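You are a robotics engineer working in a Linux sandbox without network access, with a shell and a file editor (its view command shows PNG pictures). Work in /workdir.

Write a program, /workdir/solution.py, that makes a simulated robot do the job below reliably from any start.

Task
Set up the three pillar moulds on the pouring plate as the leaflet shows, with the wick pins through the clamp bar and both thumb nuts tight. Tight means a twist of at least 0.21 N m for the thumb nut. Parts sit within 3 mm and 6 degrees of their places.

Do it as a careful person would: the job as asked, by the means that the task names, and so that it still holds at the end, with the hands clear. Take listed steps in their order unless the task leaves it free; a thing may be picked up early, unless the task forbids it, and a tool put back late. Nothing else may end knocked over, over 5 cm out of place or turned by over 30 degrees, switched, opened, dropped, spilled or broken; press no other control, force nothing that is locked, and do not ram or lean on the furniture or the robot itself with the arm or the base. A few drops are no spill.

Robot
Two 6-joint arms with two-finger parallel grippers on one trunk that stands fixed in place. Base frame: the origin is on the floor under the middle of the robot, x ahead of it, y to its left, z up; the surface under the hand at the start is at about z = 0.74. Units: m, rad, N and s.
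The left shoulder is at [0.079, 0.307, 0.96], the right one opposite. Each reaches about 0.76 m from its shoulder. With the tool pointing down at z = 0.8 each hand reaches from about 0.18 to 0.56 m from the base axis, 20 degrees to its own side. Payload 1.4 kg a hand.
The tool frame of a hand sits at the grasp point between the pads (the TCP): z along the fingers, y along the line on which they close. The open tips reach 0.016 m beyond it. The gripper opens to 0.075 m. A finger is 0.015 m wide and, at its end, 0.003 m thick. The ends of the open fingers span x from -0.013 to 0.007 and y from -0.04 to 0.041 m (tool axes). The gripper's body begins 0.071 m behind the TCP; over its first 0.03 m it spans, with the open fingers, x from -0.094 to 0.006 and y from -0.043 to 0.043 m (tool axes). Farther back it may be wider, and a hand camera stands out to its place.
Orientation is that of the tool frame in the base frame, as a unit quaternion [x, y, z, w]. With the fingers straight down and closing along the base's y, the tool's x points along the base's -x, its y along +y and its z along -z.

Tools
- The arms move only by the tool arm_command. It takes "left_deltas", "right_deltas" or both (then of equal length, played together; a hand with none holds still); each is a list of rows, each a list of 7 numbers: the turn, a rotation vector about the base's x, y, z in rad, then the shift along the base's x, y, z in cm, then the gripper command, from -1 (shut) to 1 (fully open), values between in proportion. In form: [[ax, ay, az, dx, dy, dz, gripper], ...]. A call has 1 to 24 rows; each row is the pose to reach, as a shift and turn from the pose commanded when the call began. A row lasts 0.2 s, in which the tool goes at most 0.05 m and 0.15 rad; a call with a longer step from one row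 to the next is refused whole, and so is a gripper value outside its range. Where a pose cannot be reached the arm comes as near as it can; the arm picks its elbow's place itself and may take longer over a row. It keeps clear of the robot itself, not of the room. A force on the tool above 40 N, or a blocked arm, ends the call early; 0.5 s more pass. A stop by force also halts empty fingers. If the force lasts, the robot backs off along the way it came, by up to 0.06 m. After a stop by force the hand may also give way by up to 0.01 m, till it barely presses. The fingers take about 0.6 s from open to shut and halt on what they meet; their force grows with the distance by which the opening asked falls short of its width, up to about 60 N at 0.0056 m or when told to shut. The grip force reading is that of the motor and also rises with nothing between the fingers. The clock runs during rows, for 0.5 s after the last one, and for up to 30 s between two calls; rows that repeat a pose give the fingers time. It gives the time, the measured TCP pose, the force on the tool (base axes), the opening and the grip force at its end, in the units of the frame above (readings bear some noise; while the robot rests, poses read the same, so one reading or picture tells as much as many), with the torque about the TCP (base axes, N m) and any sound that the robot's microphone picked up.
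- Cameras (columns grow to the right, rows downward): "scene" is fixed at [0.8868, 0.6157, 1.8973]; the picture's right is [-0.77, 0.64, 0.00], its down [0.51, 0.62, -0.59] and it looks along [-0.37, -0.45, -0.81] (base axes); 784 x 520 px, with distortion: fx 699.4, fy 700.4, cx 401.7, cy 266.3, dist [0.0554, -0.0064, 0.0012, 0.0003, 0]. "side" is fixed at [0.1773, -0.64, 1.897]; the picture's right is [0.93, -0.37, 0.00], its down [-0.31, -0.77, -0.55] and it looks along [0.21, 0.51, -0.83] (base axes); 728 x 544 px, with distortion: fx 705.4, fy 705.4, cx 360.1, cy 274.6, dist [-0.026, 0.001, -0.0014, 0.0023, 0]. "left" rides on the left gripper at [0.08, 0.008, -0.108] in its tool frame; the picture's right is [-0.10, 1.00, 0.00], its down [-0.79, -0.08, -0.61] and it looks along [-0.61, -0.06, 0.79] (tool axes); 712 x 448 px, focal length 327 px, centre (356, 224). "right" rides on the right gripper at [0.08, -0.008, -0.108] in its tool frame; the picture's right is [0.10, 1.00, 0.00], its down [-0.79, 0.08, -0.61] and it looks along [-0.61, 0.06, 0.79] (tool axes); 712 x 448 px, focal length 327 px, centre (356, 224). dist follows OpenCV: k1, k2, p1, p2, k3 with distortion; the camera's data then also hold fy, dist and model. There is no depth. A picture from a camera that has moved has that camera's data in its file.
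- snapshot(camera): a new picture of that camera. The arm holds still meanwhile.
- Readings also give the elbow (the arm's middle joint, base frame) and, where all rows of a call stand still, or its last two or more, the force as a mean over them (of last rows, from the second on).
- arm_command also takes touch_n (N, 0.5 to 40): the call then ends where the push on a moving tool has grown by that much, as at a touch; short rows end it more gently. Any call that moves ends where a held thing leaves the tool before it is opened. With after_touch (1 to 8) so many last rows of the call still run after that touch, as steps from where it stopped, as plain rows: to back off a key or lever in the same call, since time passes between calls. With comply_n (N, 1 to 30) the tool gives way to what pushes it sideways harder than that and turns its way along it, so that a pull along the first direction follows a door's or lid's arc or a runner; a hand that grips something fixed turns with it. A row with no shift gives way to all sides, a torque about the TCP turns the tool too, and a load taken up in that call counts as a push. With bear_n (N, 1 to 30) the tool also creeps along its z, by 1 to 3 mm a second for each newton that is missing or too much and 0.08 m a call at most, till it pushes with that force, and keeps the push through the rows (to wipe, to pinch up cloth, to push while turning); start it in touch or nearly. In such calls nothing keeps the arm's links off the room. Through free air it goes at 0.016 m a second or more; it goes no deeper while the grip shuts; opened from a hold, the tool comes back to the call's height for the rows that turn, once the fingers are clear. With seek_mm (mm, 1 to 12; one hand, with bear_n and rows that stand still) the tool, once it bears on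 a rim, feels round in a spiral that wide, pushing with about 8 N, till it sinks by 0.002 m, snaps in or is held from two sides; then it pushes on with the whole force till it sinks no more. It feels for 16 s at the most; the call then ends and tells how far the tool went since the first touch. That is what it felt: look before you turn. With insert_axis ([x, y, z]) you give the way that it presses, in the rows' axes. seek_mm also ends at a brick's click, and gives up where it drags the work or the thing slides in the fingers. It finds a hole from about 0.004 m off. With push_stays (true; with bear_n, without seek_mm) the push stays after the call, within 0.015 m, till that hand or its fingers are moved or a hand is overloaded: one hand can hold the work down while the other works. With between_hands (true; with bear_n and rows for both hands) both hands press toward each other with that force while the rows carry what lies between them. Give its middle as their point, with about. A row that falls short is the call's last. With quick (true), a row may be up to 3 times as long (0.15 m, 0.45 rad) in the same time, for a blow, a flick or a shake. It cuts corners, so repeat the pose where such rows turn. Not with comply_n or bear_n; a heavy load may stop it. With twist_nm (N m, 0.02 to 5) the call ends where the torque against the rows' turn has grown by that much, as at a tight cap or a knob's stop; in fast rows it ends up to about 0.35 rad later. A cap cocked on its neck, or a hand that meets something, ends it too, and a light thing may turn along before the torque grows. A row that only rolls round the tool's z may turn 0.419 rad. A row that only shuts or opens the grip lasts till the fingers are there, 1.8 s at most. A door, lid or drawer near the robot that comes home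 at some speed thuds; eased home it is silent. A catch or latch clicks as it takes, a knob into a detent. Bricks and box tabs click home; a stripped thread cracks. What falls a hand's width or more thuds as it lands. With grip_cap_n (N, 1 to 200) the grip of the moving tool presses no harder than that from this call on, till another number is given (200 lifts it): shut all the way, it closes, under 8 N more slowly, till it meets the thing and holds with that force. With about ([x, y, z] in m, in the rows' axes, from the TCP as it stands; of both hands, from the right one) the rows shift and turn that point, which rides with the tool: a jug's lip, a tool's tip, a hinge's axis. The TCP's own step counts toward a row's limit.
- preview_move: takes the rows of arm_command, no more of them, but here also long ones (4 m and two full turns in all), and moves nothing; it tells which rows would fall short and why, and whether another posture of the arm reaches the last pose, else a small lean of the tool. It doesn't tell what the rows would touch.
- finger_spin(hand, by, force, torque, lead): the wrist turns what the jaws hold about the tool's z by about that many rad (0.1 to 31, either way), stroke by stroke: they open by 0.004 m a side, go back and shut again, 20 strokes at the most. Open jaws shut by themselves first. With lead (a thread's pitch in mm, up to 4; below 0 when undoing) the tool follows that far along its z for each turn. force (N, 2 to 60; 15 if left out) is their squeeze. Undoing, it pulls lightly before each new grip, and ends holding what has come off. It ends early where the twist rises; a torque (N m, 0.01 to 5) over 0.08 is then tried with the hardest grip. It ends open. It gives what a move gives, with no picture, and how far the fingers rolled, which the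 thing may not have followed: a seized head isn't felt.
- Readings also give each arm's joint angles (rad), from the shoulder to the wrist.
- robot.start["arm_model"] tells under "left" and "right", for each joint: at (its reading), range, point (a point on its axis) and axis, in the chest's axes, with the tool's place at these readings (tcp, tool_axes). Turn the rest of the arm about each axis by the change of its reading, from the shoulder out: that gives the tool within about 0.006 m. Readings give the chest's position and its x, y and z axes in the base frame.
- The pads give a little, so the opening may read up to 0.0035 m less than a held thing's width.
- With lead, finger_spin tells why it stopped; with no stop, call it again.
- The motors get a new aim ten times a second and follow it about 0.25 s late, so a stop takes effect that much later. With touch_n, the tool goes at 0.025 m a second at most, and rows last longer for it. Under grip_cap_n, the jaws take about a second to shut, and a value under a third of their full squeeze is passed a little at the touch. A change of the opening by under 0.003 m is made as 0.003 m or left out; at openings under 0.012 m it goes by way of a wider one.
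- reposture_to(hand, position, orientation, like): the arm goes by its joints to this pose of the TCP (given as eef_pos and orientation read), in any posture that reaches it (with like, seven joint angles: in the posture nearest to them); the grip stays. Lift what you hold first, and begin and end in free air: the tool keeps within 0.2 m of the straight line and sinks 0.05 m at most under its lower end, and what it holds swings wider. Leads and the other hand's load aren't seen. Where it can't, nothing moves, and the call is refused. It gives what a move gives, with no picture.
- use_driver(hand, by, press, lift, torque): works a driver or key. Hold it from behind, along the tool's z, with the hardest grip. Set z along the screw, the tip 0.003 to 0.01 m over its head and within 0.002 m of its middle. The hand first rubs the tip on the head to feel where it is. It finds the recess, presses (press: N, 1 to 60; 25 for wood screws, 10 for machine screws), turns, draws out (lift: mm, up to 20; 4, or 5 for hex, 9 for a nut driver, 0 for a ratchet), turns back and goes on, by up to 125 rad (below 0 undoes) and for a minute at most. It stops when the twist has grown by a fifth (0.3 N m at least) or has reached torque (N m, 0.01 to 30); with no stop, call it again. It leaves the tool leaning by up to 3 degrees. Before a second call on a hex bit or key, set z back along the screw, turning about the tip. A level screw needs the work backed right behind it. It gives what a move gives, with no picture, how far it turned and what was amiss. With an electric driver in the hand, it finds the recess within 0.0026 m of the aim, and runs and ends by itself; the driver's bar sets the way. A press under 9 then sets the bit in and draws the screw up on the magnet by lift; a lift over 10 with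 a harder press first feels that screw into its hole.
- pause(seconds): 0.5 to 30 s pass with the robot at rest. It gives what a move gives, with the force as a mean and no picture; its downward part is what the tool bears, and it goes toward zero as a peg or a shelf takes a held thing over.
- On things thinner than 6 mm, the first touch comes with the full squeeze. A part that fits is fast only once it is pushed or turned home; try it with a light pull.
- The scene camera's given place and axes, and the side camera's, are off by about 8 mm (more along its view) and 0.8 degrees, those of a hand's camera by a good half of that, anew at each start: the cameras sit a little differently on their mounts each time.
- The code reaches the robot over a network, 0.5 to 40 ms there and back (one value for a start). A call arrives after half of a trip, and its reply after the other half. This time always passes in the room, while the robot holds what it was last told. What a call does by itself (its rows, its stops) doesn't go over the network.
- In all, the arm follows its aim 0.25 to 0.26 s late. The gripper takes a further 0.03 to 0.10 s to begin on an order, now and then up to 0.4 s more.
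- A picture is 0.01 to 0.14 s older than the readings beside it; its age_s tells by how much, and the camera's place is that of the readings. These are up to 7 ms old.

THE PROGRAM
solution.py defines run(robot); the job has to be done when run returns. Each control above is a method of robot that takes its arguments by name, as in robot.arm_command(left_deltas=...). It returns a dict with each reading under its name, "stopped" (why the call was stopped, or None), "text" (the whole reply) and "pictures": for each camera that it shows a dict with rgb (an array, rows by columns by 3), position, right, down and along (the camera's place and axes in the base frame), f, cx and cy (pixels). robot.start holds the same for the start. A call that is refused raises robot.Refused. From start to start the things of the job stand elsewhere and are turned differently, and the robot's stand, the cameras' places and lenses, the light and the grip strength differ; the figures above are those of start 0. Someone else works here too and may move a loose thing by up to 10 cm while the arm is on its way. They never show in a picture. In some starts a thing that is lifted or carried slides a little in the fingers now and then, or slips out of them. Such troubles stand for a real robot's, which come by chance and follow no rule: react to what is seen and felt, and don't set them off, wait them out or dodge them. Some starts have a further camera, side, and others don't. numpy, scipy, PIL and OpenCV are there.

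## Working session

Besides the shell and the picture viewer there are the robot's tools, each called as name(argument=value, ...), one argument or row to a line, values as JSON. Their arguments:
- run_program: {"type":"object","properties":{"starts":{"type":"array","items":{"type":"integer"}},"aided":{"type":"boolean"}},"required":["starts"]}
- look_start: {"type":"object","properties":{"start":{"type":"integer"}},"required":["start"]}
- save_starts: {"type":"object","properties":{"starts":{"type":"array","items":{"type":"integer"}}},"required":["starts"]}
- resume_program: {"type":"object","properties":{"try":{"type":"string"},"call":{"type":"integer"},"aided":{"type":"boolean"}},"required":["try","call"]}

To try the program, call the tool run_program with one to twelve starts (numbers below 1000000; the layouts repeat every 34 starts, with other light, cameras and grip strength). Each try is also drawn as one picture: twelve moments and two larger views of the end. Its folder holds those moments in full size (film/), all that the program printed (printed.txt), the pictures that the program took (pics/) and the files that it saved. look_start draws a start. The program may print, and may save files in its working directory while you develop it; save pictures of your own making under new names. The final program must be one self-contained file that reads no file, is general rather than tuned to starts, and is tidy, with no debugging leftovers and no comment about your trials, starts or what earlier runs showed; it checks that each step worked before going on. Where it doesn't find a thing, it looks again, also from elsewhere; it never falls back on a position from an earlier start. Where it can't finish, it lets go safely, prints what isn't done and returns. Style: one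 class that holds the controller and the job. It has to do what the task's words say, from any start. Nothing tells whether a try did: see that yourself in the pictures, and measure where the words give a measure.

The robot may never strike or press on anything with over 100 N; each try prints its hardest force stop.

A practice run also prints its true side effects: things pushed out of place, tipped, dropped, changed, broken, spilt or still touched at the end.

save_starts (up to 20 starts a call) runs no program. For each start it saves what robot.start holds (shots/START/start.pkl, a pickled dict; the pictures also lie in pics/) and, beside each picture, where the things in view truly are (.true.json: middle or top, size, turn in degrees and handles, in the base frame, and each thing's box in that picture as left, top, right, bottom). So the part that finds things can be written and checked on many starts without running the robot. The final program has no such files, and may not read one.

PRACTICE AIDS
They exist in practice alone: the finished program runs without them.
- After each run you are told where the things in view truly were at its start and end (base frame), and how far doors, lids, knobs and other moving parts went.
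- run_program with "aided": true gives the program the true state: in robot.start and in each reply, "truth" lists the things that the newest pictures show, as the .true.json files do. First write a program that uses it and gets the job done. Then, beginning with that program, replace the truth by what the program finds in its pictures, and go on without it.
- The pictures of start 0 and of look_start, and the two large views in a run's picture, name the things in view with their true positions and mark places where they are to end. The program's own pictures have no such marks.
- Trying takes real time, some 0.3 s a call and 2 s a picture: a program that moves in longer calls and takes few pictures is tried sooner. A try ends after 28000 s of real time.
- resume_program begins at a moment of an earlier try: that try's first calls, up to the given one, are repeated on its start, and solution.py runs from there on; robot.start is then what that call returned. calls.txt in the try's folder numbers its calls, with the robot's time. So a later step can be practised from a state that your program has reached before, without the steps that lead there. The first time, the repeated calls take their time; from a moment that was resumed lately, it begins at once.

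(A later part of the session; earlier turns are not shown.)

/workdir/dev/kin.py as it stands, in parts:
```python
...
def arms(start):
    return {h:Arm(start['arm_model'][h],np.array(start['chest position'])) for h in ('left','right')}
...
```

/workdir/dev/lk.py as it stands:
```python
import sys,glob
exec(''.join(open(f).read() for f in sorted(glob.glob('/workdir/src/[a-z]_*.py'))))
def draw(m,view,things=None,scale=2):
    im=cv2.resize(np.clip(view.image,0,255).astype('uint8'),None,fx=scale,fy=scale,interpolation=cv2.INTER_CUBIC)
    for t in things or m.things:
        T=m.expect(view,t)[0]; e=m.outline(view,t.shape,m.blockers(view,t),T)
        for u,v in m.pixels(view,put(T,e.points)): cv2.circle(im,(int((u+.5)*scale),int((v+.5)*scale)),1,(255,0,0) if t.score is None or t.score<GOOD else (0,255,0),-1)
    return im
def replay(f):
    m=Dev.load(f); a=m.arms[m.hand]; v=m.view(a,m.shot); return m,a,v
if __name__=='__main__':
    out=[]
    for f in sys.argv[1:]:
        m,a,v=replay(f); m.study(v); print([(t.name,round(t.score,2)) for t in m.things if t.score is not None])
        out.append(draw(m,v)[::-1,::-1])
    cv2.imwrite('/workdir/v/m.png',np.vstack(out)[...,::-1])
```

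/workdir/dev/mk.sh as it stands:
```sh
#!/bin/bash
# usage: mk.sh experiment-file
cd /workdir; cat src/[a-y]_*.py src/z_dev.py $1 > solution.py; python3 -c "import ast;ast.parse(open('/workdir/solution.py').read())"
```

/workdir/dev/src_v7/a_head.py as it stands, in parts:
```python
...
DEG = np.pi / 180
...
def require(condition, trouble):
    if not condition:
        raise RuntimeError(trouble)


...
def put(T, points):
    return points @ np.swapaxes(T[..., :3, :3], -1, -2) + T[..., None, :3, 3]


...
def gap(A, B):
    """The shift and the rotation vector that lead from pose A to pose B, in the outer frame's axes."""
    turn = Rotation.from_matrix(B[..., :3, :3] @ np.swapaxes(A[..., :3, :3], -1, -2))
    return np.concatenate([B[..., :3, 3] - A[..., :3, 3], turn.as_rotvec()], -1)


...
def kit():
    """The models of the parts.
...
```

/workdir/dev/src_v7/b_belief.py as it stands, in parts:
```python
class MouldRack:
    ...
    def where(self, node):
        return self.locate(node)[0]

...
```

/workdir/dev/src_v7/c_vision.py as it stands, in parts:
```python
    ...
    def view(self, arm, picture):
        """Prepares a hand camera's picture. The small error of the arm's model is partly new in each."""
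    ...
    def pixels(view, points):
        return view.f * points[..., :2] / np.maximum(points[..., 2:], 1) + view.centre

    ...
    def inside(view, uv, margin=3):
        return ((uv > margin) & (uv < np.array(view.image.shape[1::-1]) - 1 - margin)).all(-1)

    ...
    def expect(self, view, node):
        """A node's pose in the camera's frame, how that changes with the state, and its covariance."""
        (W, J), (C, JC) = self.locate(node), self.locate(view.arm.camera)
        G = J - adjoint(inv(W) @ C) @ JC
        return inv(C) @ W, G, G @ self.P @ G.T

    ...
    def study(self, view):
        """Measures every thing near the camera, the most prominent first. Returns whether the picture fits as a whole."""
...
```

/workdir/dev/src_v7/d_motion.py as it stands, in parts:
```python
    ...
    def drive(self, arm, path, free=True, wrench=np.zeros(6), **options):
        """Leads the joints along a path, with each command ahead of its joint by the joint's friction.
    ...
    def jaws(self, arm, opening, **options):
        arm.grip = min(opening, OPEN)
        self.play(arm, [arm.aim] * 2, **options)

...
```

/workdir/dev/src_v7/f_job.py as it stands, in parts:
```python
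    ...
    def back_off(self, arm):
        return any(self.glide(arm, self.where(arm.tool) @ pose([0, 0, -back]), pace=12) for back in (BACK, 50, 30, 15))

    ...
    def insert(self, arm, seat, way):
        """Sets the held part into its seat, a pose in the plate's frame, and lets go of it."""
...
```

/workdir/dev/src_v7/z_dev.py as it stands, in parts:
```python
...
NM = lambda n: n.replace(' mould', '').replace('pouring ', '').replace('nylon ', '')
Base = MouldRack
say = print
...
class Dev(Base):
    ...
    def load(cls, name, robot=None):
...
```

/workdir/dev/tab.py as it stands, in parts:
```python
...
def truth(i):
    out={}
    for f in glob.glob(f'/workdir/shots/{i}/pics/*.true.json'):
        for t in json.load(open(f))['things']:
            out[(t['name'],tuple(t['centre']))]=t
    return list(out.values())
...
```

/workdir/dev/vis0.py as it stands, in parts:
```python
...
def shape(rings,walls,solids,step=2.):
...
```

View /workdir/runs/051_start69/film.png

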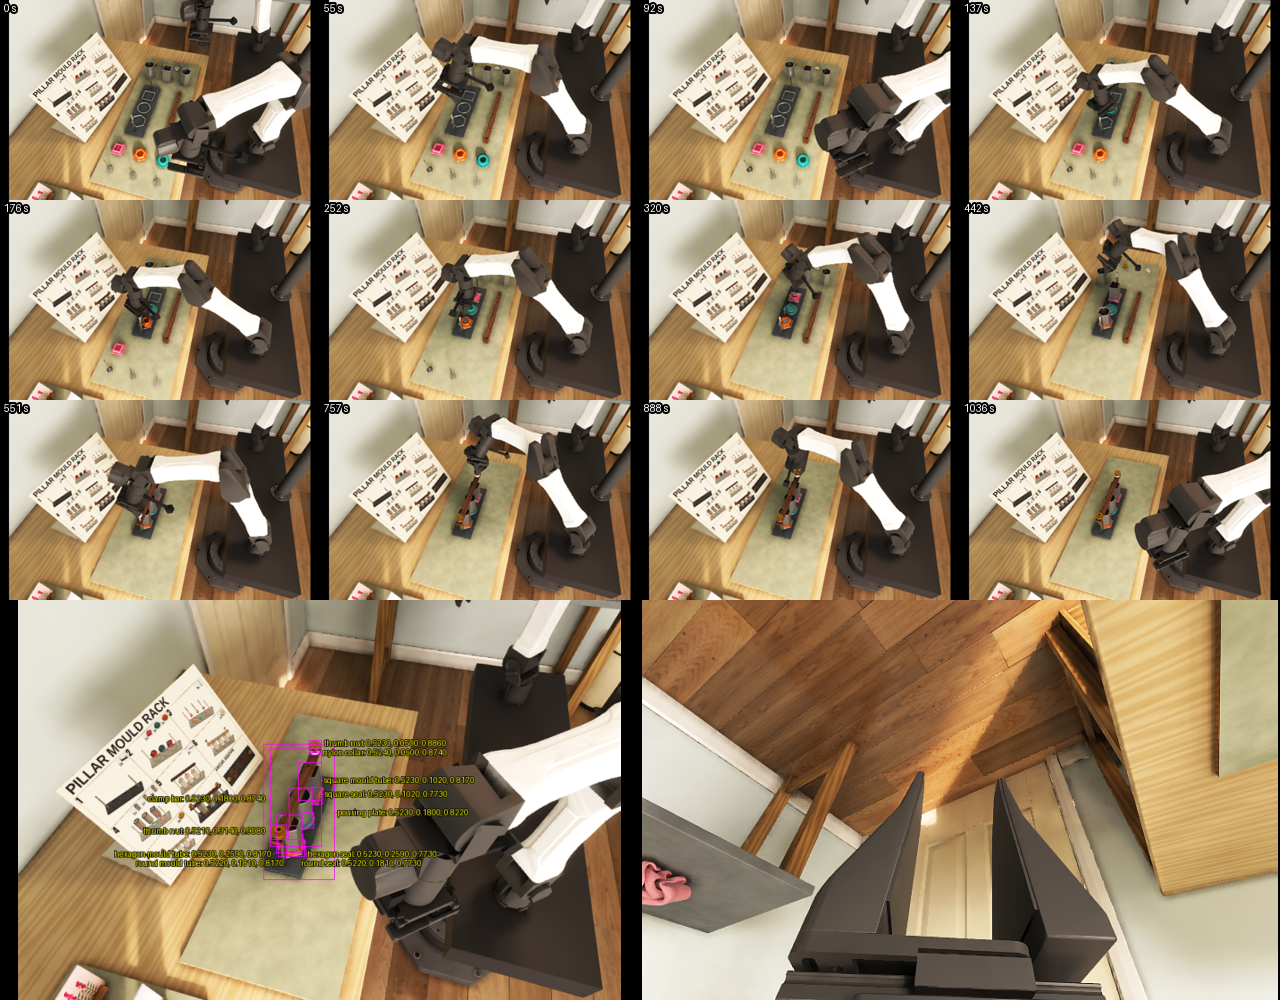

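```bash
cd /workdir; for f in runs/04[4-9]*/log.txt runs/05*/log.txt; do inj=$(grep -c '^DROP' $f); grep -H "slipped out" $f | sed "s/^runs.//; s/.log.txt: TROUBLE//; s/RuntimeError//; s/$/ inj=$inj/" ; done | grep -E "nut|collar"; echo; grep -H -E "cmp (thumb nut|collar)" runs/0[45]*/log.txt | grep -v "tilt 0 " | cut -c1-170 | head -30; cat dev/two.py; ls runs/051_start69/lk_3[7-9]*.pkl; cat dev/x16.py
```

```text
044_start18 327 488.8 ('the thumb nut slipped out of the fingers') inj=0
044_start2 380 552.4 ('the thumb nut slipped out of the fingers') inj=0
047_start22 300 488.9 ('the collar slipped out of the fingers') inj=4
047_start22 318 512.0 ('the collar slipped out of the fingers') inj=4
047_start22 359 575.7 ('the collar slipped out of the fingers') inj=4
051_start69 368 612.2 ('the thumb nut slipped out of the fingers') inj=0
051_start70 352 575.9 ('the thumb nut slipped out of the fingers') inj=0
051_start77 294 506.7 ('the collar slipped out of the fingers') inj=0
051_start77 388 669.2 ('the thumb nut slipped out of the fingers') inj=0

runs/051_start69/log.txt:   cmp thumb nut [376.6 332.4 764.9] [-12.4  -0.6   6.9] -133.4 147.0 tilt 180 rel [-153.  -132.8    7. ]
runs/051_start69/log.txt:   cmp thumb nut [377.5 331.1 758.5] [-11.5  -1.9   0.5] -91.0 147.0 tilt 180 rel [-153.1 -132.8    7. ]
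runs/051_start69/log.txt:   cmp thumb nut [509.7 309.2 888.3] [-13.3  -1.8   0.3] 0.5 153.0 tilt 180 rel [-130.     0.9  137. ]
import sys; sys.path.insert(0,'/workdir/dev')
from lk import *
out=[]
for f in sys.argv[1:]:
    m,a,v=replay(f); m.study(v); say([(t.name,round(t.score,2)) for t in m.things if t.score is not None])
    raw=np.clip(v.image,0,255).astype('uint8')[::-1,::-1]
    out.append(np.hstack([raw,draw(m,v,None,1)[::-1,::-1]]))
cv2.imwrite('/workdir/v/m.png',np.vstack(out)[...,::-1])
runs/051_start69/lk_371.pkl
runs/051_start69/lk_373.pkl
runs/051_start69/lk_375.pkl
runs/051_start69/lk_377.pkl
runs/051_start69/lk_379.pkl
runs/051_start69/lk_38.pkl
runs/051_start69/lk_381.pkl
runs/051_start69/lk_383.pkl
runs/051_start69/lk_385.pkl
runs/051_start69/lk_391.pkl
runs/051_start69/lk_393.pkl


class Abort(Exception):
    pass


class Drop(Dev):
    """Drops chosen parts on the way to their seats."""
    quota, stop_at_bad, low = {}, True, .3

    def insert(self, arm, seat, way):
        kind = arm.load.name.split()[-1]
        self.armed = self.left.get(kind, 0) > 0 and self.each.get((self.stage, kind), 0) < self.per_step
        return super().insert(arm, seat, way)

    def travel(self, arm, goal):
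        if not (arm.load is not None and getattr(self, 'armed', 0)):
            return super().travel(arm, goal)
        self.armed, thing = False, arm.load
        kind = thing.name.split()[-1]
        self.left[kind] -= 1
        self.each[self.stage, kind] = self.each.get((self.stage, kind), 0) + 1
        if arm.adrift:
            self.anchor(arm)
        path = self.route(arm, goal)
        f = self.rng.uniform(self.low, 1)
        k = max(1, int(f * len(path)))
        at = put(inv(self.where(self.plate)), (self.true_pose(arm, path[k - 1]) @ thing.T)[None, :3, 3])[0]
        if k > 5:
            self.drive(arm, path[:k - 4])
            path, k = path[k - 4:], 4
        robot, wide = self.robot, 2 * min(OPEN, arm.held + 9) / OPEN - 1

        class Opener:
            Refused = robot.Refused
            def arm_command(_, **a):
                for row in a[arm.hand + '_deltas'][k:]:
                    row[6] = wide
                return robot.arm_command(**a)
        self.robot = Opener()
        try:
            self.drive(arm, np.vstack([path[:k + 2], path[:k + 2][-1:]]))
        finally:
            self.robot = robot
        self.calls += 1
        self.note(robot.snapshot(camera='scene'))
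        known = [put(self.where(t), t.shape.middle)[0] for t in self.things if t is not thing and t.name == thing.name]
        c = [x for x in self.now if NM(x['name']) == thing.name and all(np.linalg.norm(1000 * np.array(x['centre']) - p) > 22 for p in known)]
        pl = [p for p in self.now if NM(p['name']) == 'plate']
        P = pose([*(1000 * np.array(pl[0]['centre'][:2])), BOARD], yaw=heading(self.where(self.plate))) if pl else self.where(self.plate)
        rel = put(inv(P), 1000 * np.array([c[0]['centre']]))[0] if c else None
        bad = not c or c[0].get('tilt', 0) > 3 or abs(rel[2] - thing.shape.middle[2]) > 2
        line = f"DROP {self.calls} {thing.name} f={f:.2f} at {at.round()} -> {rel.round() if c else None} tilt {c and c[0].get('tilt')} {'BAD' if bad else ''}"
        print(line)
        say(line)
        try:
            self.jaws(arm, 0)
        finally:
            if bad and self.stop_at_bad:
                self.lost = []
                self.withdraw()
                point = put(self.where(self.plate), (rel if c else at)[None] * [1, 1, 0])[0]
                for turns in ((0,), (-1,), (1,)):
                    self.peer(point, turns)
                raise Abort


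def drops(robot, quota, per_step=2, last=99, stop_at_bad=True, low=.3):
    m = Drop.start(robot)
    m.left, m.each, m.per_step, m.stop_at_bad, m.low = dict(quota), {}, per_step, stop_at_bad, low
    m.rng = np.random.default_rng(int(abs(m.reply['left_eef_pos'][0]) * 1e5))
    try:
        m.go(last)
    except Abort:
        pass


def layout_of(robot):
    import json
    return int(np.linalg.norm(np.array(json.load(open('/workdir/dev/eef.json'))) - robot.start['left_eef_pos'], axis=1).argmin())


def run(robot):
    k = layout_of(robot)
    quota, last = [({'seal': 2, 'pin': 3}, 7), ({'pin': 2, 'tube': 2}, 10), ({'tube': 4}, 10)][k % 3]
    say(k, quota)
    drops(robot, quota, 1, last, False, .6)
```

```bash
cd /workdir; awk '/STEP 5 /,/STEP 8 /' runs/051_start74/log.txt | grep -v -E "^  look|settle|finds" | cut -c1-200 | head -130
```

```text
STEP 5 wick pin at the hexagon pocket
 grasp wick pin 0.4 left 0
  jaws 2.0 49.8
    off [-0.1 -0.3  0.2] [-0.3 -0.   0. ] [[0.9, -0.6, 4.1]]
    off [-0.1 -0.3  0.2] [-0.3 -0.   0. ] [[0.9, -0.6, 4.1]]
   cmp wick pin [505.2 213.9 832.9] [-12.8  47.9  46.9] -89.6 -178.0 tilt 91 rel [-20.    3.3  35. ]
    off [  0.4 -12.3   3.3] [ 2.8  2.5 -0.1] []
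 TROUBLE 150 327.3 RuntimeError('the wick pin does not sit in its place')
STEP 5 wick pin at the hexagon pocket
 grasp wick pin 0.6 left 10
  FORGET wick pin [503. 216. 779.] 0.5714207571883376
 TROUBLE 153 334.3 RuntimeError('the wick pin is not where it was')
  fallen [('wick pin', 0.71, [-124.0, 92.0, 11.0], 114), ('wick pin', 0.7, [-124.0, 90.0, 12.0], 82), ('wick pin', 0.69, [-120.0, 98.0, 5.0], 98), ('wick pin', 0.68, [-9.0, 107.0, 29.0], 114)] 123
  refuted wick pin 114
   cmp wick pin [629.5 264.5 761.5] [111.5  98.5 -24.5] 26.8 -178.0 tilt 91 rel [-20.    3.3  35. ]
  refuted wick pin 115
   cmp wick pin [692.5 141.8 734.3] [174.5 -24.2 -51.7] 148.6 -178.0 tilt 91 rel [-20.    3.2  35. ]
  fallen [('wick pin', 0.53, [-60.0, 142.0, 35.0], 48)] 136
  refuted wick pin 48
   cmp wick pin [678.2 200.  786. ] [160.2  34.   -0. ] -11.7 -178.0 tilt 91 rel [-20.    3.2  35. ]
  fallen [] 150
  fallen [] 162
  fallen [] 169
  fallen [] 177
  fallen [] 183
  fallen [('wick pin', 0.54, [282.0, 95.0, 27.0], 110), ('wick pin', 0.53, [211.0, 11.0, 54.0], 0), ('wick pin', 0.51, [287.0, 99.0, 19.0], 85)] 192
  refuted wick pin 109
   cmp wick pin [ 624.8 -141.3  778.6] [ 106.8 -307.3   -7.4] 20.8 -178.0 tilt 91 rel [-20.    3.3  35. ]
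  refuted wick pin 0
   cmp wick pin [543.7 -68.9 805. ] [  25.7 -234.9   19. ] -90.8 -178.0 tilt 91 rel [-20.    3.3  35. ]
  fallen [('wick pin', 0.65, [266.0, 83.0, 26.0], 66), ('wick pin', 0.6, [278.0, 93.0, 17.0], 112)] 202
  refuted wick pin 65
   cmp wick pin [ 616.5 -125.7  776.9] [  98.5 -291.7   -9.1] -26.5 -178.0 tilt 91 rel [-20.    3.2  35. ]
  refuted wick pin 112
   cmp wick pin [ 622.9 -138.1  770.2] [ 104.9 -304.1  -15.8] 23.5 -178.0 tilt 91 rel [-20.    3.2  35. ]
  fallen [('wick pin', 0.66, [268.0, 87.0, 22.0], 110)] 212
  refuted wick pin 110
   cmp wick pin [ 618.6 -127.7  773.5] [ 100.6 -293.7  -12.5] 159.7 -178.0 tilt 91 rel [-20.    3.2  35. ]
  fallen [('wick pin', 0.57, [361.0, -184.0, 59.0], 89)] 223
  refuted wick pin 89
   cmp wick pin [ 346.2 -216.3  809.5] [-171.8 -382.3   23.5] 90.1 -178.0 tilt 91 rel [-20.    3.1  35. ]
  fallen [('wick pin', 0.57, [-18.0, 120.0, 23.0], 104), ('wick pin', 0.51, [-11.0, -29.0, 29.0], 93)] 238
  refuted wick pin 104
   cmp wick pin [655.5 158.1 774. ] [137.5  -7.9 -12. ] 5.9 -178.0 tilt 91 rel [-20.    3.1  35. ]
  refuted wick pin 92
   cmp wick pin [509.  150.7 780.6] [ -9.  -15.3  -5.4] 179.9 -178.0 tilt 91 rel [-20.    3.1  35. ]
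  fallen [] 254
  fallen [] 264
  fallen [('wick pin', 0.43, [-85.0, -28.0, 46.0], 108), ('wick pin', 0.43, [42.0, -43.0, 62.0], 86)] 277
  refuted wick pin 108
   cmp wick pin [508.4 227.4 796.5] [-9.6 61.4 10.5] 160.8 -178.0 tilt 91 rel [-20.    3.2  35. ]
  refuted wick pin 86
   cmp wick pin [492.2  99.9 813.3] [-25.8 -66.1  27.3] -3.6 -178.0 tilt 91 rel [-20.    3.2  35. ]
  fallen [] 289
  fallen [] 299
  fallen [] 309
  fallen [('wick pin', 0.58, [161.0, 113.0, 15.0], 109), ('wick pin', 0.58, [308.0, 111.0, 8.0], 96), ('wick pin', 0.57, [292.0, 98.0, 22.0], 110), ('wick pin', 0.56, [312.0, 108.0, 12.0], 93)] 313
  refuted wick pin 109
   cmp wick pin [645.9 -21.4 766.5] [ 127.9 -187.4  -19.5] 158.9 -178.0 tilt 91 rel [-20.    3.2  35. ]
  refuted wick pin 96
   cmp wick pin [ 642.2 -168.3  758.6] [ 124.2 -334.3  -27.4] 9.0 -178.0 tilt 91 rel [-20.    3.2  35. ]
  refuted wick pin 107
   cmp wick pin [ 629.9 -151.8  772.6] [ 111.9 -317.8  -13.4] 18.4 -178.0 tilt 91 rel [-20.    3.2  35. ]
  refuted wick pin 92
   cmp wick pin [640.3  -9.  749.9] [ 122.3 -175.   -36.1] 178.4 -178.0 tilt 91 rel [-20.    3.2  35. ]
  fallen [] 325
  fallen [] 335
STEP 5 wick pin at the hexagon pocket
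 grasp wick pin 1.2 left 0
  jaws 2.0 50.5
    off [ 2.2 13.5 21. ] [-5.6 -0.5  1.2] [[-0.9, 3.3, 18.6]]
    off [ 1.  12.6 10.3] [ 3.8 -0.3  0. ] [[-1.9, 1.9, 18.3]]
   cmp wick pin [503.5 232.9 846.4] [-13.5  11.9  10.4] -89.8 -143.0 tilt 16 rel [-76.    2.6  85. ]
 TROUBLE 318 851.3 RuntimeError('the wick pin is stuck')
STEP 5 wick pin at the hexagon pocket
 grasp wick pin 1.3 left 10
  jaws 5.5 39.9
  FORGET wick pin [502. 238. 787.] 1.0897498724120374
 TROUBLE 332 870.4 RuntimeError('the grip on the wick pin failed')
  fallen [('wick pin', 0.59, [-32.0, 108.0, 29.0], 100), ('wick pin', 0.57, [-32.0, 110.0, 27.0], 100), ('wick pin', 0.51, [-31.0, 111.0, 25.0], 109), ('wick pin', 0.51, [-13.0, 111.0, 23.0], 119)] 35
  refuted wick pin 100
   cmp wick pin [643.9 172.2 780.1] [128.9 -51.8 -48.9] 162.0 132.0 tilt 3 rel [-79.    0.5  78. ]
  refuted wick pin 119
   cmp wick pin [647.1 153.5 774.1] [132.1 -70.5 -54.9] 134.8 132.0 tilt 3 rel [-79.    0.3  78. ]
  fallen [] 371
  fallen [] 385
  fallen [('wick pin', 0.51, [-31.0, -99.0, 17.0], 81)] 397
  refuted wick pin 81
   cmp wick pin [437.5 174.5 768.4] [-77.5 -49.5 -60.6] -6.6 132.0 tilt 3 rel [-79.    0.8  78. ]
  fallen [] 407
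  fallen [] 414
  fallen [] 421
  fallen [] 427
  fallen [] 435
  fallen [] 444
  fallen [] 453
  fallen [] 466
  fallen [('wick pin', 0.53, [-106.0, -23.0, 54.0], 19)] 480
  confirmed wick pin 12
   cmp wick pin [501.1 230.9 835.9] [-15.9   2.9  -1.1] -7.1 -123.0 tilt 11 rel [-83.    2.7  86. ]
  fallen [] 494
  fallen [] 501
  fallen [('wick pin', 0.59, [374.0, -180.0, 9.0], 92), ('wick pin', 0.59, [374.0, -180.0, 9.0], 92)] 510
  refuted wick pin 88
   cmp wick pin [ 348.1 -232.5  751.4] [-166.9 -456.5  -77.6] 90.4 132.0 tilt 3 rel [-79.    0.8  78. ]
  fallen [] 517
  fallen [('wick pin', 0.6, [316.0, 101.0, 9.0], 96), ('wick pin', 0.55, [329.0, 110.0, 28.0], 82), ('wick pin', 0.54, [324.0, 103.0, 35.0], 66)] 520
  refuted wick pin 96
   cmp wick pin [ 631.7 -175.6  759.8] [ 116.7 -399.6  -69.2] 7.3 132.0 tilt 3 rel [-79.    0.8  78. ]
  refuted wick pin 84
   cmp wick pin [ 614.  -160.7  802.3] [  99.  -384.7  -26.7] -4.2 132.0 tilt 3 rel [-79.    0.8  78. ]
  fallen [] 530
  fallen [] 539
  fallen [] 546
STEP 5 wick pin at the hexagon pocket
 grasp wick pin 1.4 left 20
  jaws 4.3 50.3
    off [ 2.1 -0.7  8.2] [-0.4 -0.7  0.2] [[-2.0, -0.3, 8.8]]
    off [ 2.1 -0.3  8.4] [-0.4 -0.7 -0.2] [[-0.9, 0.5, 9.3]]
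    off [ 4.8 -0.7  8.4] [-0.2 -0.9 -0.5] [[-2.9, 0.7, 11.1]]
   cmp wick pin [601.3 228.7 805. ] [-0.7  3.7 -1. ] -0.8 -73.0 tilt 18 rel [-78.4  87.5  55. ]
 TROUBLE 451 1271.1 RuntimeError('the wick pin does not go home')
STEP 5 wick pin at the hexagon pocket
 grasp wick pin 1.4 left 20
  jaws 2.0 49.9
    off [ 0.4 -0.2 -0.6] [-0.2  0.2  0.1] [[2.7, 0.4, 5.7]]
    off [ 0.4 -0.2 -0.6] [-0.2  0.2  0.1] [[2.7, 0.4, 5.7]]
   cmp wick pin [503.1 225.6 828.3] [-13.9   2.6  -0.7] -14.3 -125.0 tilt 0 rel [-78.    2.1  78. ]
    off [ 0.3 -0.2 -0.1] [0.3 1.3 0. ] []
CHECKPOINT stage 6 call 478 t=1303.9 cpu=555 clock=13:50:04
```

```bash
cd /workdir; awk '/STEP 5 /,/TROUBLE 150/' runs/051_start74/log.txt | head -20 | cut -c1-220; sed -n '138,152p' runs/051_start74/calls.txt | cut -c1-200; ls runs/051_start74/lk_1[345]*.pkl; cat dev/lk.py; cat > dev/crop.py <<'E'
import sys,pickle; sys.path.insert(0,'/workdir/dev')
from lk import *
out=[]
for f in sys.argv[1:]:
    d=pickle.load(open(f,'rb')); out.append(d['shot']['rgb'][::-1,::-1])
while len(out)%2: out.append(out[0]*0)
cv2.imwrite('/workdir/v/m.png',np.vstack([np.hstack(out[i:i+2]) for i in range(0,len(out),2)])[...,::-1])
E
```

```text
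STEP 5 wick pin at the hexagon pocket
 grasp wick pin 0.4 left 0
  look 130 left t=299.1 [0.3 0.2 0.3] [ 0.1 -0.1  0.1] wpi1.07 wpi1.09 wpi1.03 0.1 
  look 132 left t=301.2 [ 0.3 -0.3  0.3] [ 0.1 -0.1 -0. ] wpi1.03 wpi1.11 wpi1.04 0.1 
  jaws 2.0 49.8
  look 140 left t=317.5 [-0.7 -0.9 -0.2] [-0.1 -0.1  0.1] ppl0.93 cba1.13 hse0.93 rse0.93 wpi1.08 0.4  slid [-3.4 -0.1  5.6] [-0.2  0.2 -0. ]
  look 142 left t=319.4 [-0.3 -0.5 -0. ] [-0.  0. -0.] ppl1.01 cba1.13 hse0.96 wpi1.03 0.2  slid [-0. -0.  0.] [-0.  0.  0.]
  look 146 left t=323.5 [-0.   0.6  0.9] [ 0.2 -0.1 -0. ] ppl0.97 cba1.12 hse0.92 wpi1.09 0.2  slid [ 0.1  0.  -0.1] [ 0. -0. -0.]
    off [-0.1 -0.3  0.2] [-0.3 -0.   0. ] [[0.9, -0.6, 4.1]]
    off [-0.1 -0.3  0.2] [-0.3 -0.   0. ] [[0.9, -0.6, 4.1]]
  look 150 left t=327.3 [-0.5 -0.1 -0.4] [-0.1 -0.1  0.1] ppl1.00 cba1.12 hse0.85 rse1.00 wpi0.73 sse0.93 0.3 
   cmp wick pin [505.2 213.9 832.9] [-12.8  47.9  46.9] -89.6 -178.0 tilt 91 rel [-20.    3.3  35. ]
    off [  0.4 -12.3   3.3] [ 2.8  2.5 -0.1] []
 TROUBLE 150 327.3 RuntimeError('the wick pin does not sit in its place')
STEP 5 wick pin at the hexagon pocket
 grasp wick pin 0.6 left 10
  look 153 left t=334.3 [0.2 0.5 0.3] [-0.2  0.1 -0.1] ppl1.04 cba0.89 hse0.98 rse0.93 wpi0.57 wpi1.14 sse1.02 stu1.13 0.4 
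  FORGET wick pin [503. 216. 779.] 0.5714207571883376
 TROUBLE 153 334.3 RuntimeError('the wick pin is not where it was')
  look 155 left t=336.7 [ 0.6  0.7 -0.1] [-0.2  0.  -0.1] ppl1.12 hse0.87 rse0.91 wpi1.11 sse0.95 0.2 
138 312.4 s arm_command
139 317.5 s arm_command
140 317.5 s snapshot
141 319.4 s arm_command
142 319.4 s snapshot
143 320.4 s arm_command
144 321.9 s arm_command
145 323.5 s arm_command
146 323.5 s snapshot
147 324.5 s arm_command
148 325.4 s arm_command
149 327.3 s arm_command
150 327.3 s snapshot
151 329.0 s arm_command
152 334.3 s arm_command
runs/051_start74/lk_13.pkl
runs/051_start74/lk_130.pkl
runs/051_start74/lk_132.pkl
runs/051_start74/lk_140.pkl
runs/051_start74/lk_142.pkl
runs/051_start74/lk_146.pkl
runs/051_start74/lk_15.pkl
runs/051_start74/lk_150.pkl
runs/051_start74/lk_153.pkl
runs/051_start74/lk_155.pkl
runs/051_start74/lk_157.pkl
runs/051_start74/lk_159.pkl
import sys,glob
exec(''.join(open(f).read() for f in sorted(glob.glob('/workdir/src/[a-z]_*.py'))))
def draw(m,view,things=None,scale=2):
    im=cv2.resize(np.clip(view.image,0,255).astype('uint8'),None,fx=scale,fy=scale,interpolation=cv2.INTER_CUBIC)
    for t in things or m.things:
        T=m.expect(view,t)[0]; e=m.outline(view,t.shape,m.blockers(view,t),T)
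        for u,v in m.pixels(view,put(T,e.points)): cv2.circle(im,(int((u+.5)*scale),int((v+.5)*scale)),1,(255,0,0) if t.score is None or t.score<GOOD else (0,255,0),-1)
    return im
def replay(f):
    m=Dev.load(f); a=m.arms[m.hand]; v=m.view(a,m.shot); return m,a,v
if __name__=='__main__':
    out=[]
    for f in sys.argv[1:]:
        m,a,v=replay(f); m.study(v); print([(t.name,round(t.score,2)) for t in m.things if t.score is not None])
        out.append(draw(m,v)[::-1,::-1])
    cv2.imwrite('/workdir/v/m.png',np.vstack(out)[...,::-1])
```

```bash
cd /workdir; R=runs/051_start74; python3 dev/crop.py $R/lk_132.pkl $R/lk_140.pkl $R/lk_142.pkl $R/lk_146.pkl $R/lk_150.pkl $R/lk_153.pkl
```

```text
(no output)
```

View /workdir/v/m.png

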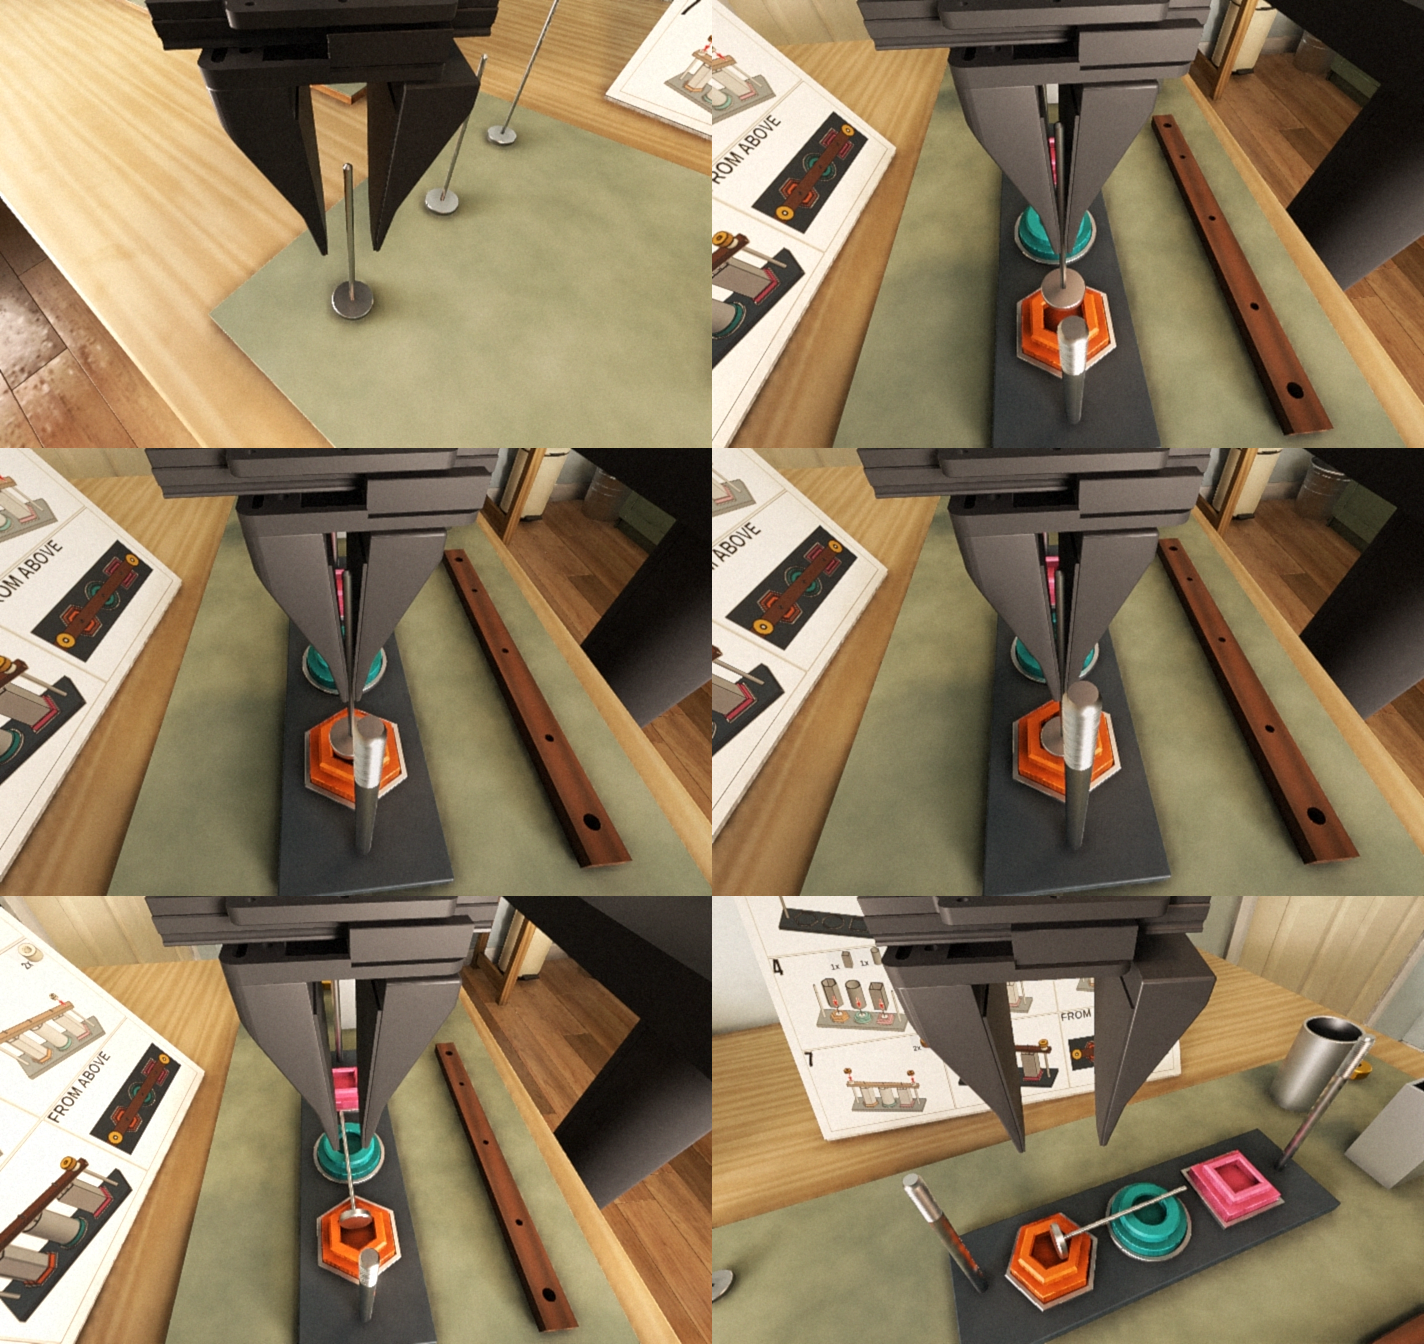

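```bash
cd /workdir; cat > dev/x18.py <<'E'


def run(robot):
    m = Dev.load('/workdir/runs/051_start74/lk_146.pkl', robot)
    arm = m.arms['left']
    m.study(m.view(arm, m.shot))
    def shot(tag):
        r = robot.snapshot(camera='left')
        say(tag, r['left_eef_pos'], r['left_width'], r['left_ft_force'], [(x['centre'], x.get('tilt')) for x in r['truth'] if x['name'] == 'wick pin' and x['centre'][1] < .3])
    shot('pressed')
    m.drive(arm, [arm.q], free=False)
    shot('relaxed')
    thing, arm.load = arm.load, None
    m.jaws(arm, thing.shape.width + 6)
    shot('open')
    m.back_off(arm)
    shot('back')
E
dev/mk.sh dev/x18.py
cat > dev/zoom.py <<'E'
import sys,pickle; sys.path.insert(0,'/workdir/dev')
from lk import *
name=sys.argv[1]; out=[]
for f in sys.argv[2:]:
    m,a,v=replay(f)
    for t in m.things:
        if t.name==name:
            T=m.expect(v,t)[0]; p=put(T,t.shape.middle); uv=m.pixels(v,p)[0]
            if p[0,2]>20 and m.inside(v,uv,10):
                r=int(v.f*t.shape.radius*1.5/p[0,2])
                out.append(cv2.resize(cv2.getRectSubPix(m.shot['rgb'],(2*r,2*r),tuple(map(float,uv))),(300,300),interpolation=cv2.INTER_CUBIC)[::-1,::-1])
while len(out)%5: out.append(out[0]*0)
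cv2.imwrite('/workdir/v/m.png',np.vstack([np.hstack(out[i:i+5]) for i in range(0,len(out),5)])[...,::-1])
E
R=runs/051_start69; python3 dev/zoom.py "thumb nut" $R/lk_360.pkl $R/lk_379.pkl $R/lk_381.pkl $R/lk_383.pkl $R/lk_385.pkl $R/lk_391.pkl $R/lk_404.pkl $R/lk_439.pkl; cp v/m.png v/n.png; python3 dev/zoom.py collar $R/lk_311.pkl $R/lk_322.pkl $R/lk_338.pkl; python3 -c "
import cv2,numpy as np
cv2.imwrite('/workdir/v/m.png',np.vstack([cv2.imread('/workdir/v/n.png'),cv2.imread('/workdir/v/m.png')[:300]]))"
```

```text
(no output)
```

View /workdir/v/m.png

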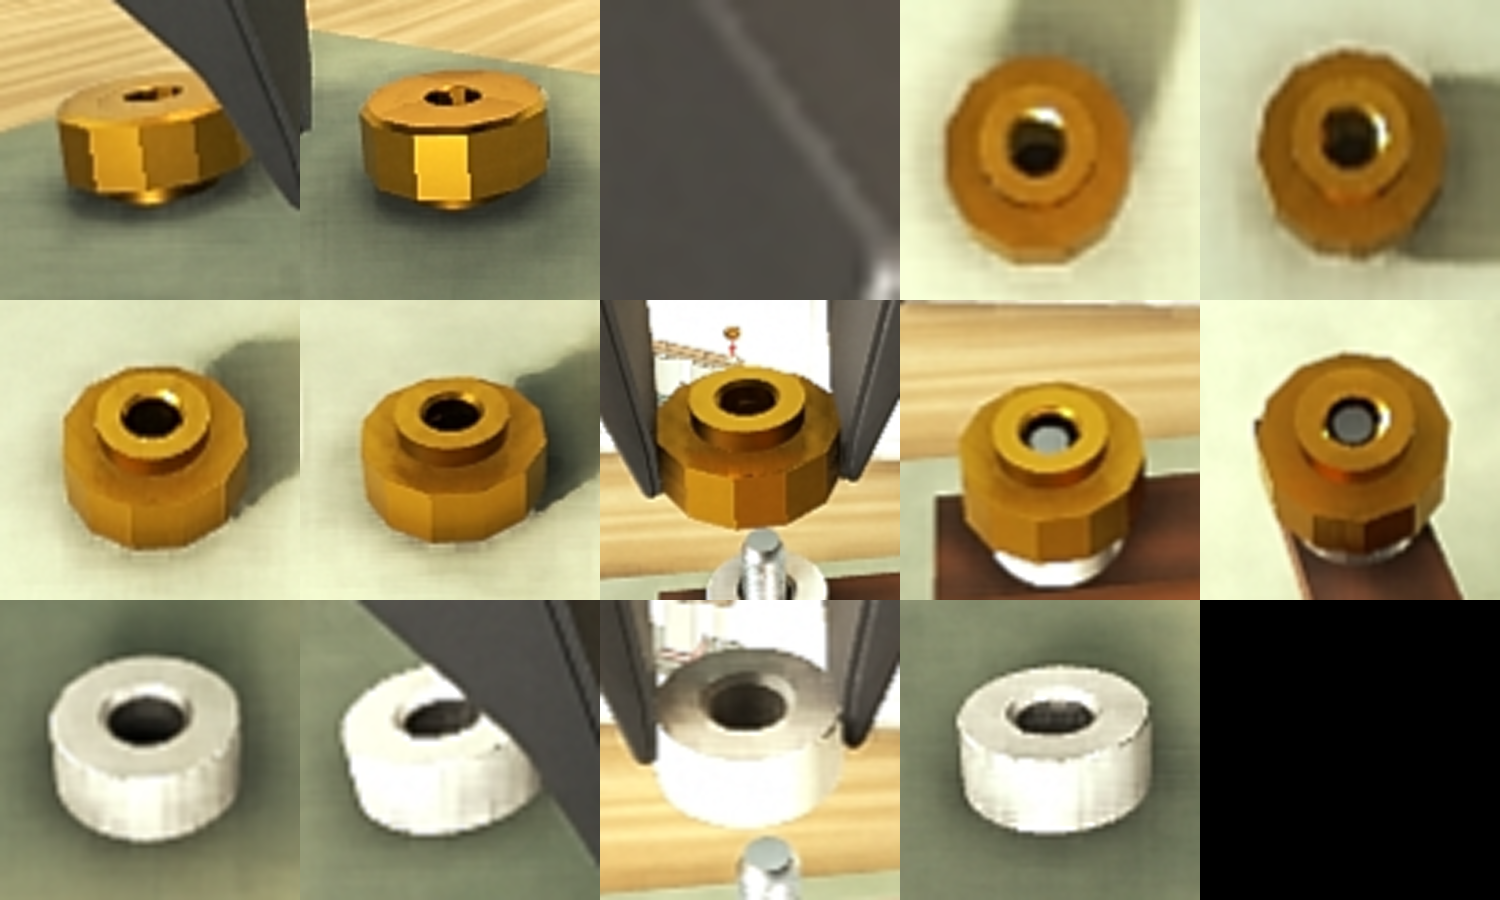

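resume_program(
  try="051_start74",
  call=146,
  aided=true,
)

```text
start 74: the program crashed; ended at 324 s after 1 calls; force stops 0; side effects: mr pin square is still touched; picture: runs/052_start74/film.png
truly, at the start (base frame, m): pouring plate middle [0.551, 0.145, 0.822], turned -92.0 degrees; hexagon seal middle [0.497, 0.377, 0.761], turned -92.0 degrees; wick pin middle [0.6, 0.464, 0.805], turned -92.0 degrees; hexagon mould tube middle [0.384, -0.08, 0.793], turned -92.0 degrees; round seal middle [0.397, 0.379, 0.761], turned -92.0 degrees; wick pin middle [0.5, 0.466, 0.805], turned -92.0 degrees; round mould tube middle [0.584, -0.086, 0.793], turned -92.0 degrees; square seal middle [0.597, 0.374, 0.761], turned -92.0 degrees; wick pin middle [0.4, 0.469, 0.805], turned -92.0 degrees; square mould tube middle [0.484, -0.083, 0.793], turned -92.0 degrees; clamp bar middle [0.418, 0.151, 0.757], turned -103.0 degrees; nylon collar middle [0.381, -0.17, 0.755], turned -92.0 degrees; nylon collar middle [0.446, -0.172, 0.755], turned -92.0 degrees; thumb nut middle [0.516, -0.174, 0.758], turned -92.0 degrees; thumb nut middle [0.586, -0.176, 0.758], turned -92.0 degrees; pillar mould work board middle [0.491, 0.147, 0.745], turned -92.0 degrees
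truly, at the end (base frame, m): pouring plate middle [0.515, 0.146, 0.822], turned -91.0 degrees; hexagon seal middle [0.517, 0.224, 0.772], turned -151.0 degrees; wick pin middle [0.6, 0.464, 0.805], turned -92.0 degrees; hexagon mould tube middle [0.384, -0.08, 0.793], turned -92.0 degrees; round seal middle [0.515, 0.146, 0.773], turned -51.0 degrees; wick pin middle [0.5, 0.466, 0.805], turned -92.0 degrees; round mould tube middle [0.584, -0.086, 0.793], turned -92.0 degrees; square seal middle [0.513, 0.067, 0.773], turned -91.0 degrees; wick pin middle [0.517, 0.228, 0.836], turned 134.0 degrees; square mould tube middle [0.484, -0.083, 0.793], turned -92.0 degrees; clamp bar middle [0.385, 0.148, 0.757], turned -91.0 degrees; nylon collar middle [0.381, -0.17, 0.755], turned -92.0 degrees; nylon collar middle [0.446, -0.172, 0.755], turned -92.0 degrees; thumb nut middle [0.516, -0.174, 0.758], turned -92.0 degrees; thumb nut middle [0.586, -0.176, 0.758], turned -92.0 degrees; pillar mould work board middle [0.49, 0.147, 0.745], turned -92.0 degrees
Traceback (most recent call last):
  File "solution.py", line 1807, in run
    shot('pressed')
    ~~~~^^^^^^^^^^^
  File "solution.py", line 1806, in shot
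    say(tag, r['left_eef_pos'], r['left_width'], r['left_ft_force'], [(x['centre'], x.get('tilt')) for x in r['truth'] if x['name'] == 'wick pin' and x['centre'][1] < .3])
             ~^^^^^^^^^^^^^^^^
KeyError: 'left_eef_pos'
```

```bash
cd /workdir; cat > dev/g6.py <<'E'
"""Error of the held part's pose after its first look at the rack, against the truth."""
import sys,re; sys.path.insert(0,'/workdir/dev')
from lk import *
kind=sys.argv[1]; rows=[]
for d in sorted(sum((glob.glob(f'/workdir/runs/{p}*') for p in sys.argv[2:]),[])):
    if not os.path.exists(d+'/log.txt'): continue
    cur=None
    for l in open(d+'/log.txt'):
        if l.startswith(' grasp'): cur=kind in l and l.split()[-1]
        if cur and l.startswith('  look') and 'slid' in l:
            f=f'{d}/lk_{l.split()[1]}.pkl'; tilt,cur=cur,None
            if not os.path.exists(f): continue
            m,a,v=replay(f); t=a.load
            if t is None: continue
            if not t.shape.soft: t.shape=m.kit[t.name]
            L0=t.T; W0=put(m.where(t),t.shape.middle)[0]
            Base.study(m,v)
            tr=lambda t:min((1000*np.array(x['centre']) for x in m.truth if NM(x['name'])==t.name),key=lambda c:np.linalg.norm(c-put(m.where(t),t.shape.middle)[0]),default=None)
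            ref=[put(m.where(s),s.shape.middle)[0]-tr(s) for s in m.things if (s.placed or s is m.plate) and tr(s) is not None]
            if not ref or tr(t) is None: continue
            e=put(m.where(t),t.shape.middle)[0]-tr(t)-np.median(ref,0); R=m.where(a.tool)[:3,:3]
            g=gap(L0,t.T); rows.append(e@R)
            if np.abs(e).max()>2.2 or np.abs(g[:3]).max()>2.5: say(f[14:],tilt,'score %.2f'%(t.score or 0),'slid',g[:3].round(1),(g[3:]/DEG).round(1),'err(tool)',(e@R).round(1),'true tilt',[x.get('tilt') for x in m.truth if NM(x['name'])==t.name and np.linalg.norm(1000*np.array(x['centre'])-tr(t))<1],round(np.arccos(abs(m.where(t)[2,2]))/DEG,1))
r=np.array(rows); say(len(r),'mean',r.mean(0),'std',r.std(0),'max',np.abs(r).max(0))
E
export OMP_NUM_THREADS=1; python3 dev/g6.py pin 044 049 051 > /tmp/a.txt 2>&1 & python3 dev/g6.py tube 044 049 051 > /tmp/b.txt 2>&1; wait; cat /tmp/a.txt; echo; cat /tmp/b.txt
```

```text
044_start1/lk_177.pkl 10 score 1.03 slid [-0.1  0.1 -0.1] [-0.  -0.3  0. ] err(tool) [-2.5 -0.3  0.9] true tilt [3] 0.2
044_start18/lk_151.pkl 10 score 1.07 slid [-0.3  0.  -0.2] [-0.  -0.3  0. ] err(tool) [-1.9 -1.   1.2] true tilt [0] 0.3
044_start2/lk_145.pkl 10 score 1.07 slid [2.5 0.2 7.5] [ 0.  -0.4 -0. ] err(tool) [ 1.4 -0.4  0.8] true tilt [2] 0.2
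049_start40/lk_166.pkl 0 score 1.04 slid [-0.2  0.1  0.3] [-0.  -0.2 -0. ] err(tool) [-1.4 -2.   3. ] true tilt [1] 0.5
049_start40/lk_214.pkl 20 score 1.04 slid [-4.1 -0.1 -1.3] [ 0.2 -1.2 -0.1] err(tool) [-1.7  1.7  2.9] true tilt [0] 0.8
049_start55/lk_150.pkl 0 score 0.63 slid [0. 0. 0.] [0. 0. 0.] err(tool) [  4.3  18.1 -42.8] true tilt [27] 0.9
051_start74/lk_140.pkl 0 score 1.08 slid [-3.4 -0.1  5.6] [-0.2  0.2 -0. ] err(tool) [-3.1 -2.2  6.7] true tilt [1] 0.9
051_start74/lk_273.pkl 0 score 1.03 slid [-0.7 -0.1  0.7] [ 0.2  0.4 -0. ] err(tool) [-1.5 -1.4  2.3] true tilt [0] 0.2
051_start74/lk_415.pkl 20 score 1.10 slid [ 3.6  4.1 -1.3] [-3.  11.   1.9] err(tool) [-4.7  2.3 -3.5] true tilt [8] 12.0
051_start74/lk_467.pkl 20 score 1.14 slid [-2.1  0.   0.2] [-0.  -1.3  0. ] err(tool) [ 2.8 -0.6  0. ] true tilt [1] 0.8
051_start74/lk_487.pkl 20 score 1.13 slid [-19.8   0.1   7.4] [ 0.  -1.5 -0.1] err(tool) [0.5 1.3 1. ] true tilt [0] 1.4
051_start74/lk_567.pkl -50 score 1.08 slid [-1.3 -0.1 -0.8] [ 0.  -0.6  0.1] err(tool) [  2.3 -21.8  -2.6] true tilt [1] 1.4
051_start75/lk_111.pkl 0 score 0.99 slid [ 0.2 -0.   0.4] [-0.   0.2  0. ] err(tool) [-1.3  1.4  2.5] true tilt [1] 0.1
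105 mean [-0.03 -0.03  0.49] std [1.13 2.85 4.37] max [ 4.67 21.83 42.76]

044_start12/lk_215.pkl 20 score 1.04 slid [-0.9 -0.  -2.7] [-0.1  0.6  0. ] err(tool) [0.2 0.3 2.2] true tilt [1] 1.6
044_start14/lk_274.pkl 30 score 1.02 slid [ 2.  -0.1  5.9] [ 0.  -0.9  0.1] err(tool) [ 1.   0.3 -0.9] true tilt [0] 0.4
044_start24/lk_242.pkl 40 score 1.10 slid [-0.  -0.1 -1.3] [ 0.  -0.8 -0.1] err(tool) [-2.4  2.9  2.9] true tilt [0] 0.1
049_start40/lk_255.pkl 30 score 1.03 slid [1.1 0.1 6.3] [-0.1 -1.1 -0. ] err(tool) [-2.1  0.2  0.9] true tilt [0] 0.4
049_start57/lk_281.pkl 30 score 1.03 slid [ 2.6 -0.1  0.8] [ 0.   1.1 -0. ] err(tool) [-1.   1.2  1.2] true tilt [1] 2.0
049_start66/lk_224.pkl 20 score 0.99 slid [ 1.5  0.2 18.2] [-0.  -0.7  0.4] err(tool) [-1.1 -0.   0.3] true tilt [0] 0.3
051_start70/lk_201.pkl 20 score 1.01 slid [0.3 0.1 3.3] [ 0.  -1.4  0.2] err(tool) [-0.9 -1.2  0.5] true tilt [1] 0.8
051_start73/lk_214.pkl 40 score 1.02 slid [14.8  0.5 14.8] [-0.2 -2.4  0.2] err(tool) [-0.1 -0.5  1.4] true tilt [2] 2.0
051_start74/lk_614.pkl 10 score 1.03 slid [-0.4  0.2 -0.4] [-0.2 -0.1 -0.1] err(tool) [ 2.3 -1.8  0.9] true tilt [0] 0.5
051_start74/lk_641.pkl 30 score 1.03 slid [-0.6  0.7  0.3] [-0.4  0.2  0.5] err(tool) [-1.9 -2.2  1. ] true tilt [1] 1.1
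051_start75/lk_176.pkl 20 score 0.98 slid [-0.   0.   0.1] [-0.   0.3  0. ] err(tool) [1.4 1.5 1.9] true tilt [1] 0.8
051_start77/lk_183.pkl 20 score 1.02 slid [-0.3 -0.2  3.1] [ 0.1 -1.9 -0.1] err(tool) [-0.1  0.2  1.4] true tilt [1] 2.0
051_start77/lk_210.pkl 30 score 1.04 slid [ 1.8  0.5 -3. ] [-0.3  0.5  0.3] err(tool) [-0.2 -0.2  0.8] true tilt [1] 1.5
95 mean [-0.09  0.15  0.87] std [0.95 0.77 0.78] max [2.45 2.89 2.94]
```

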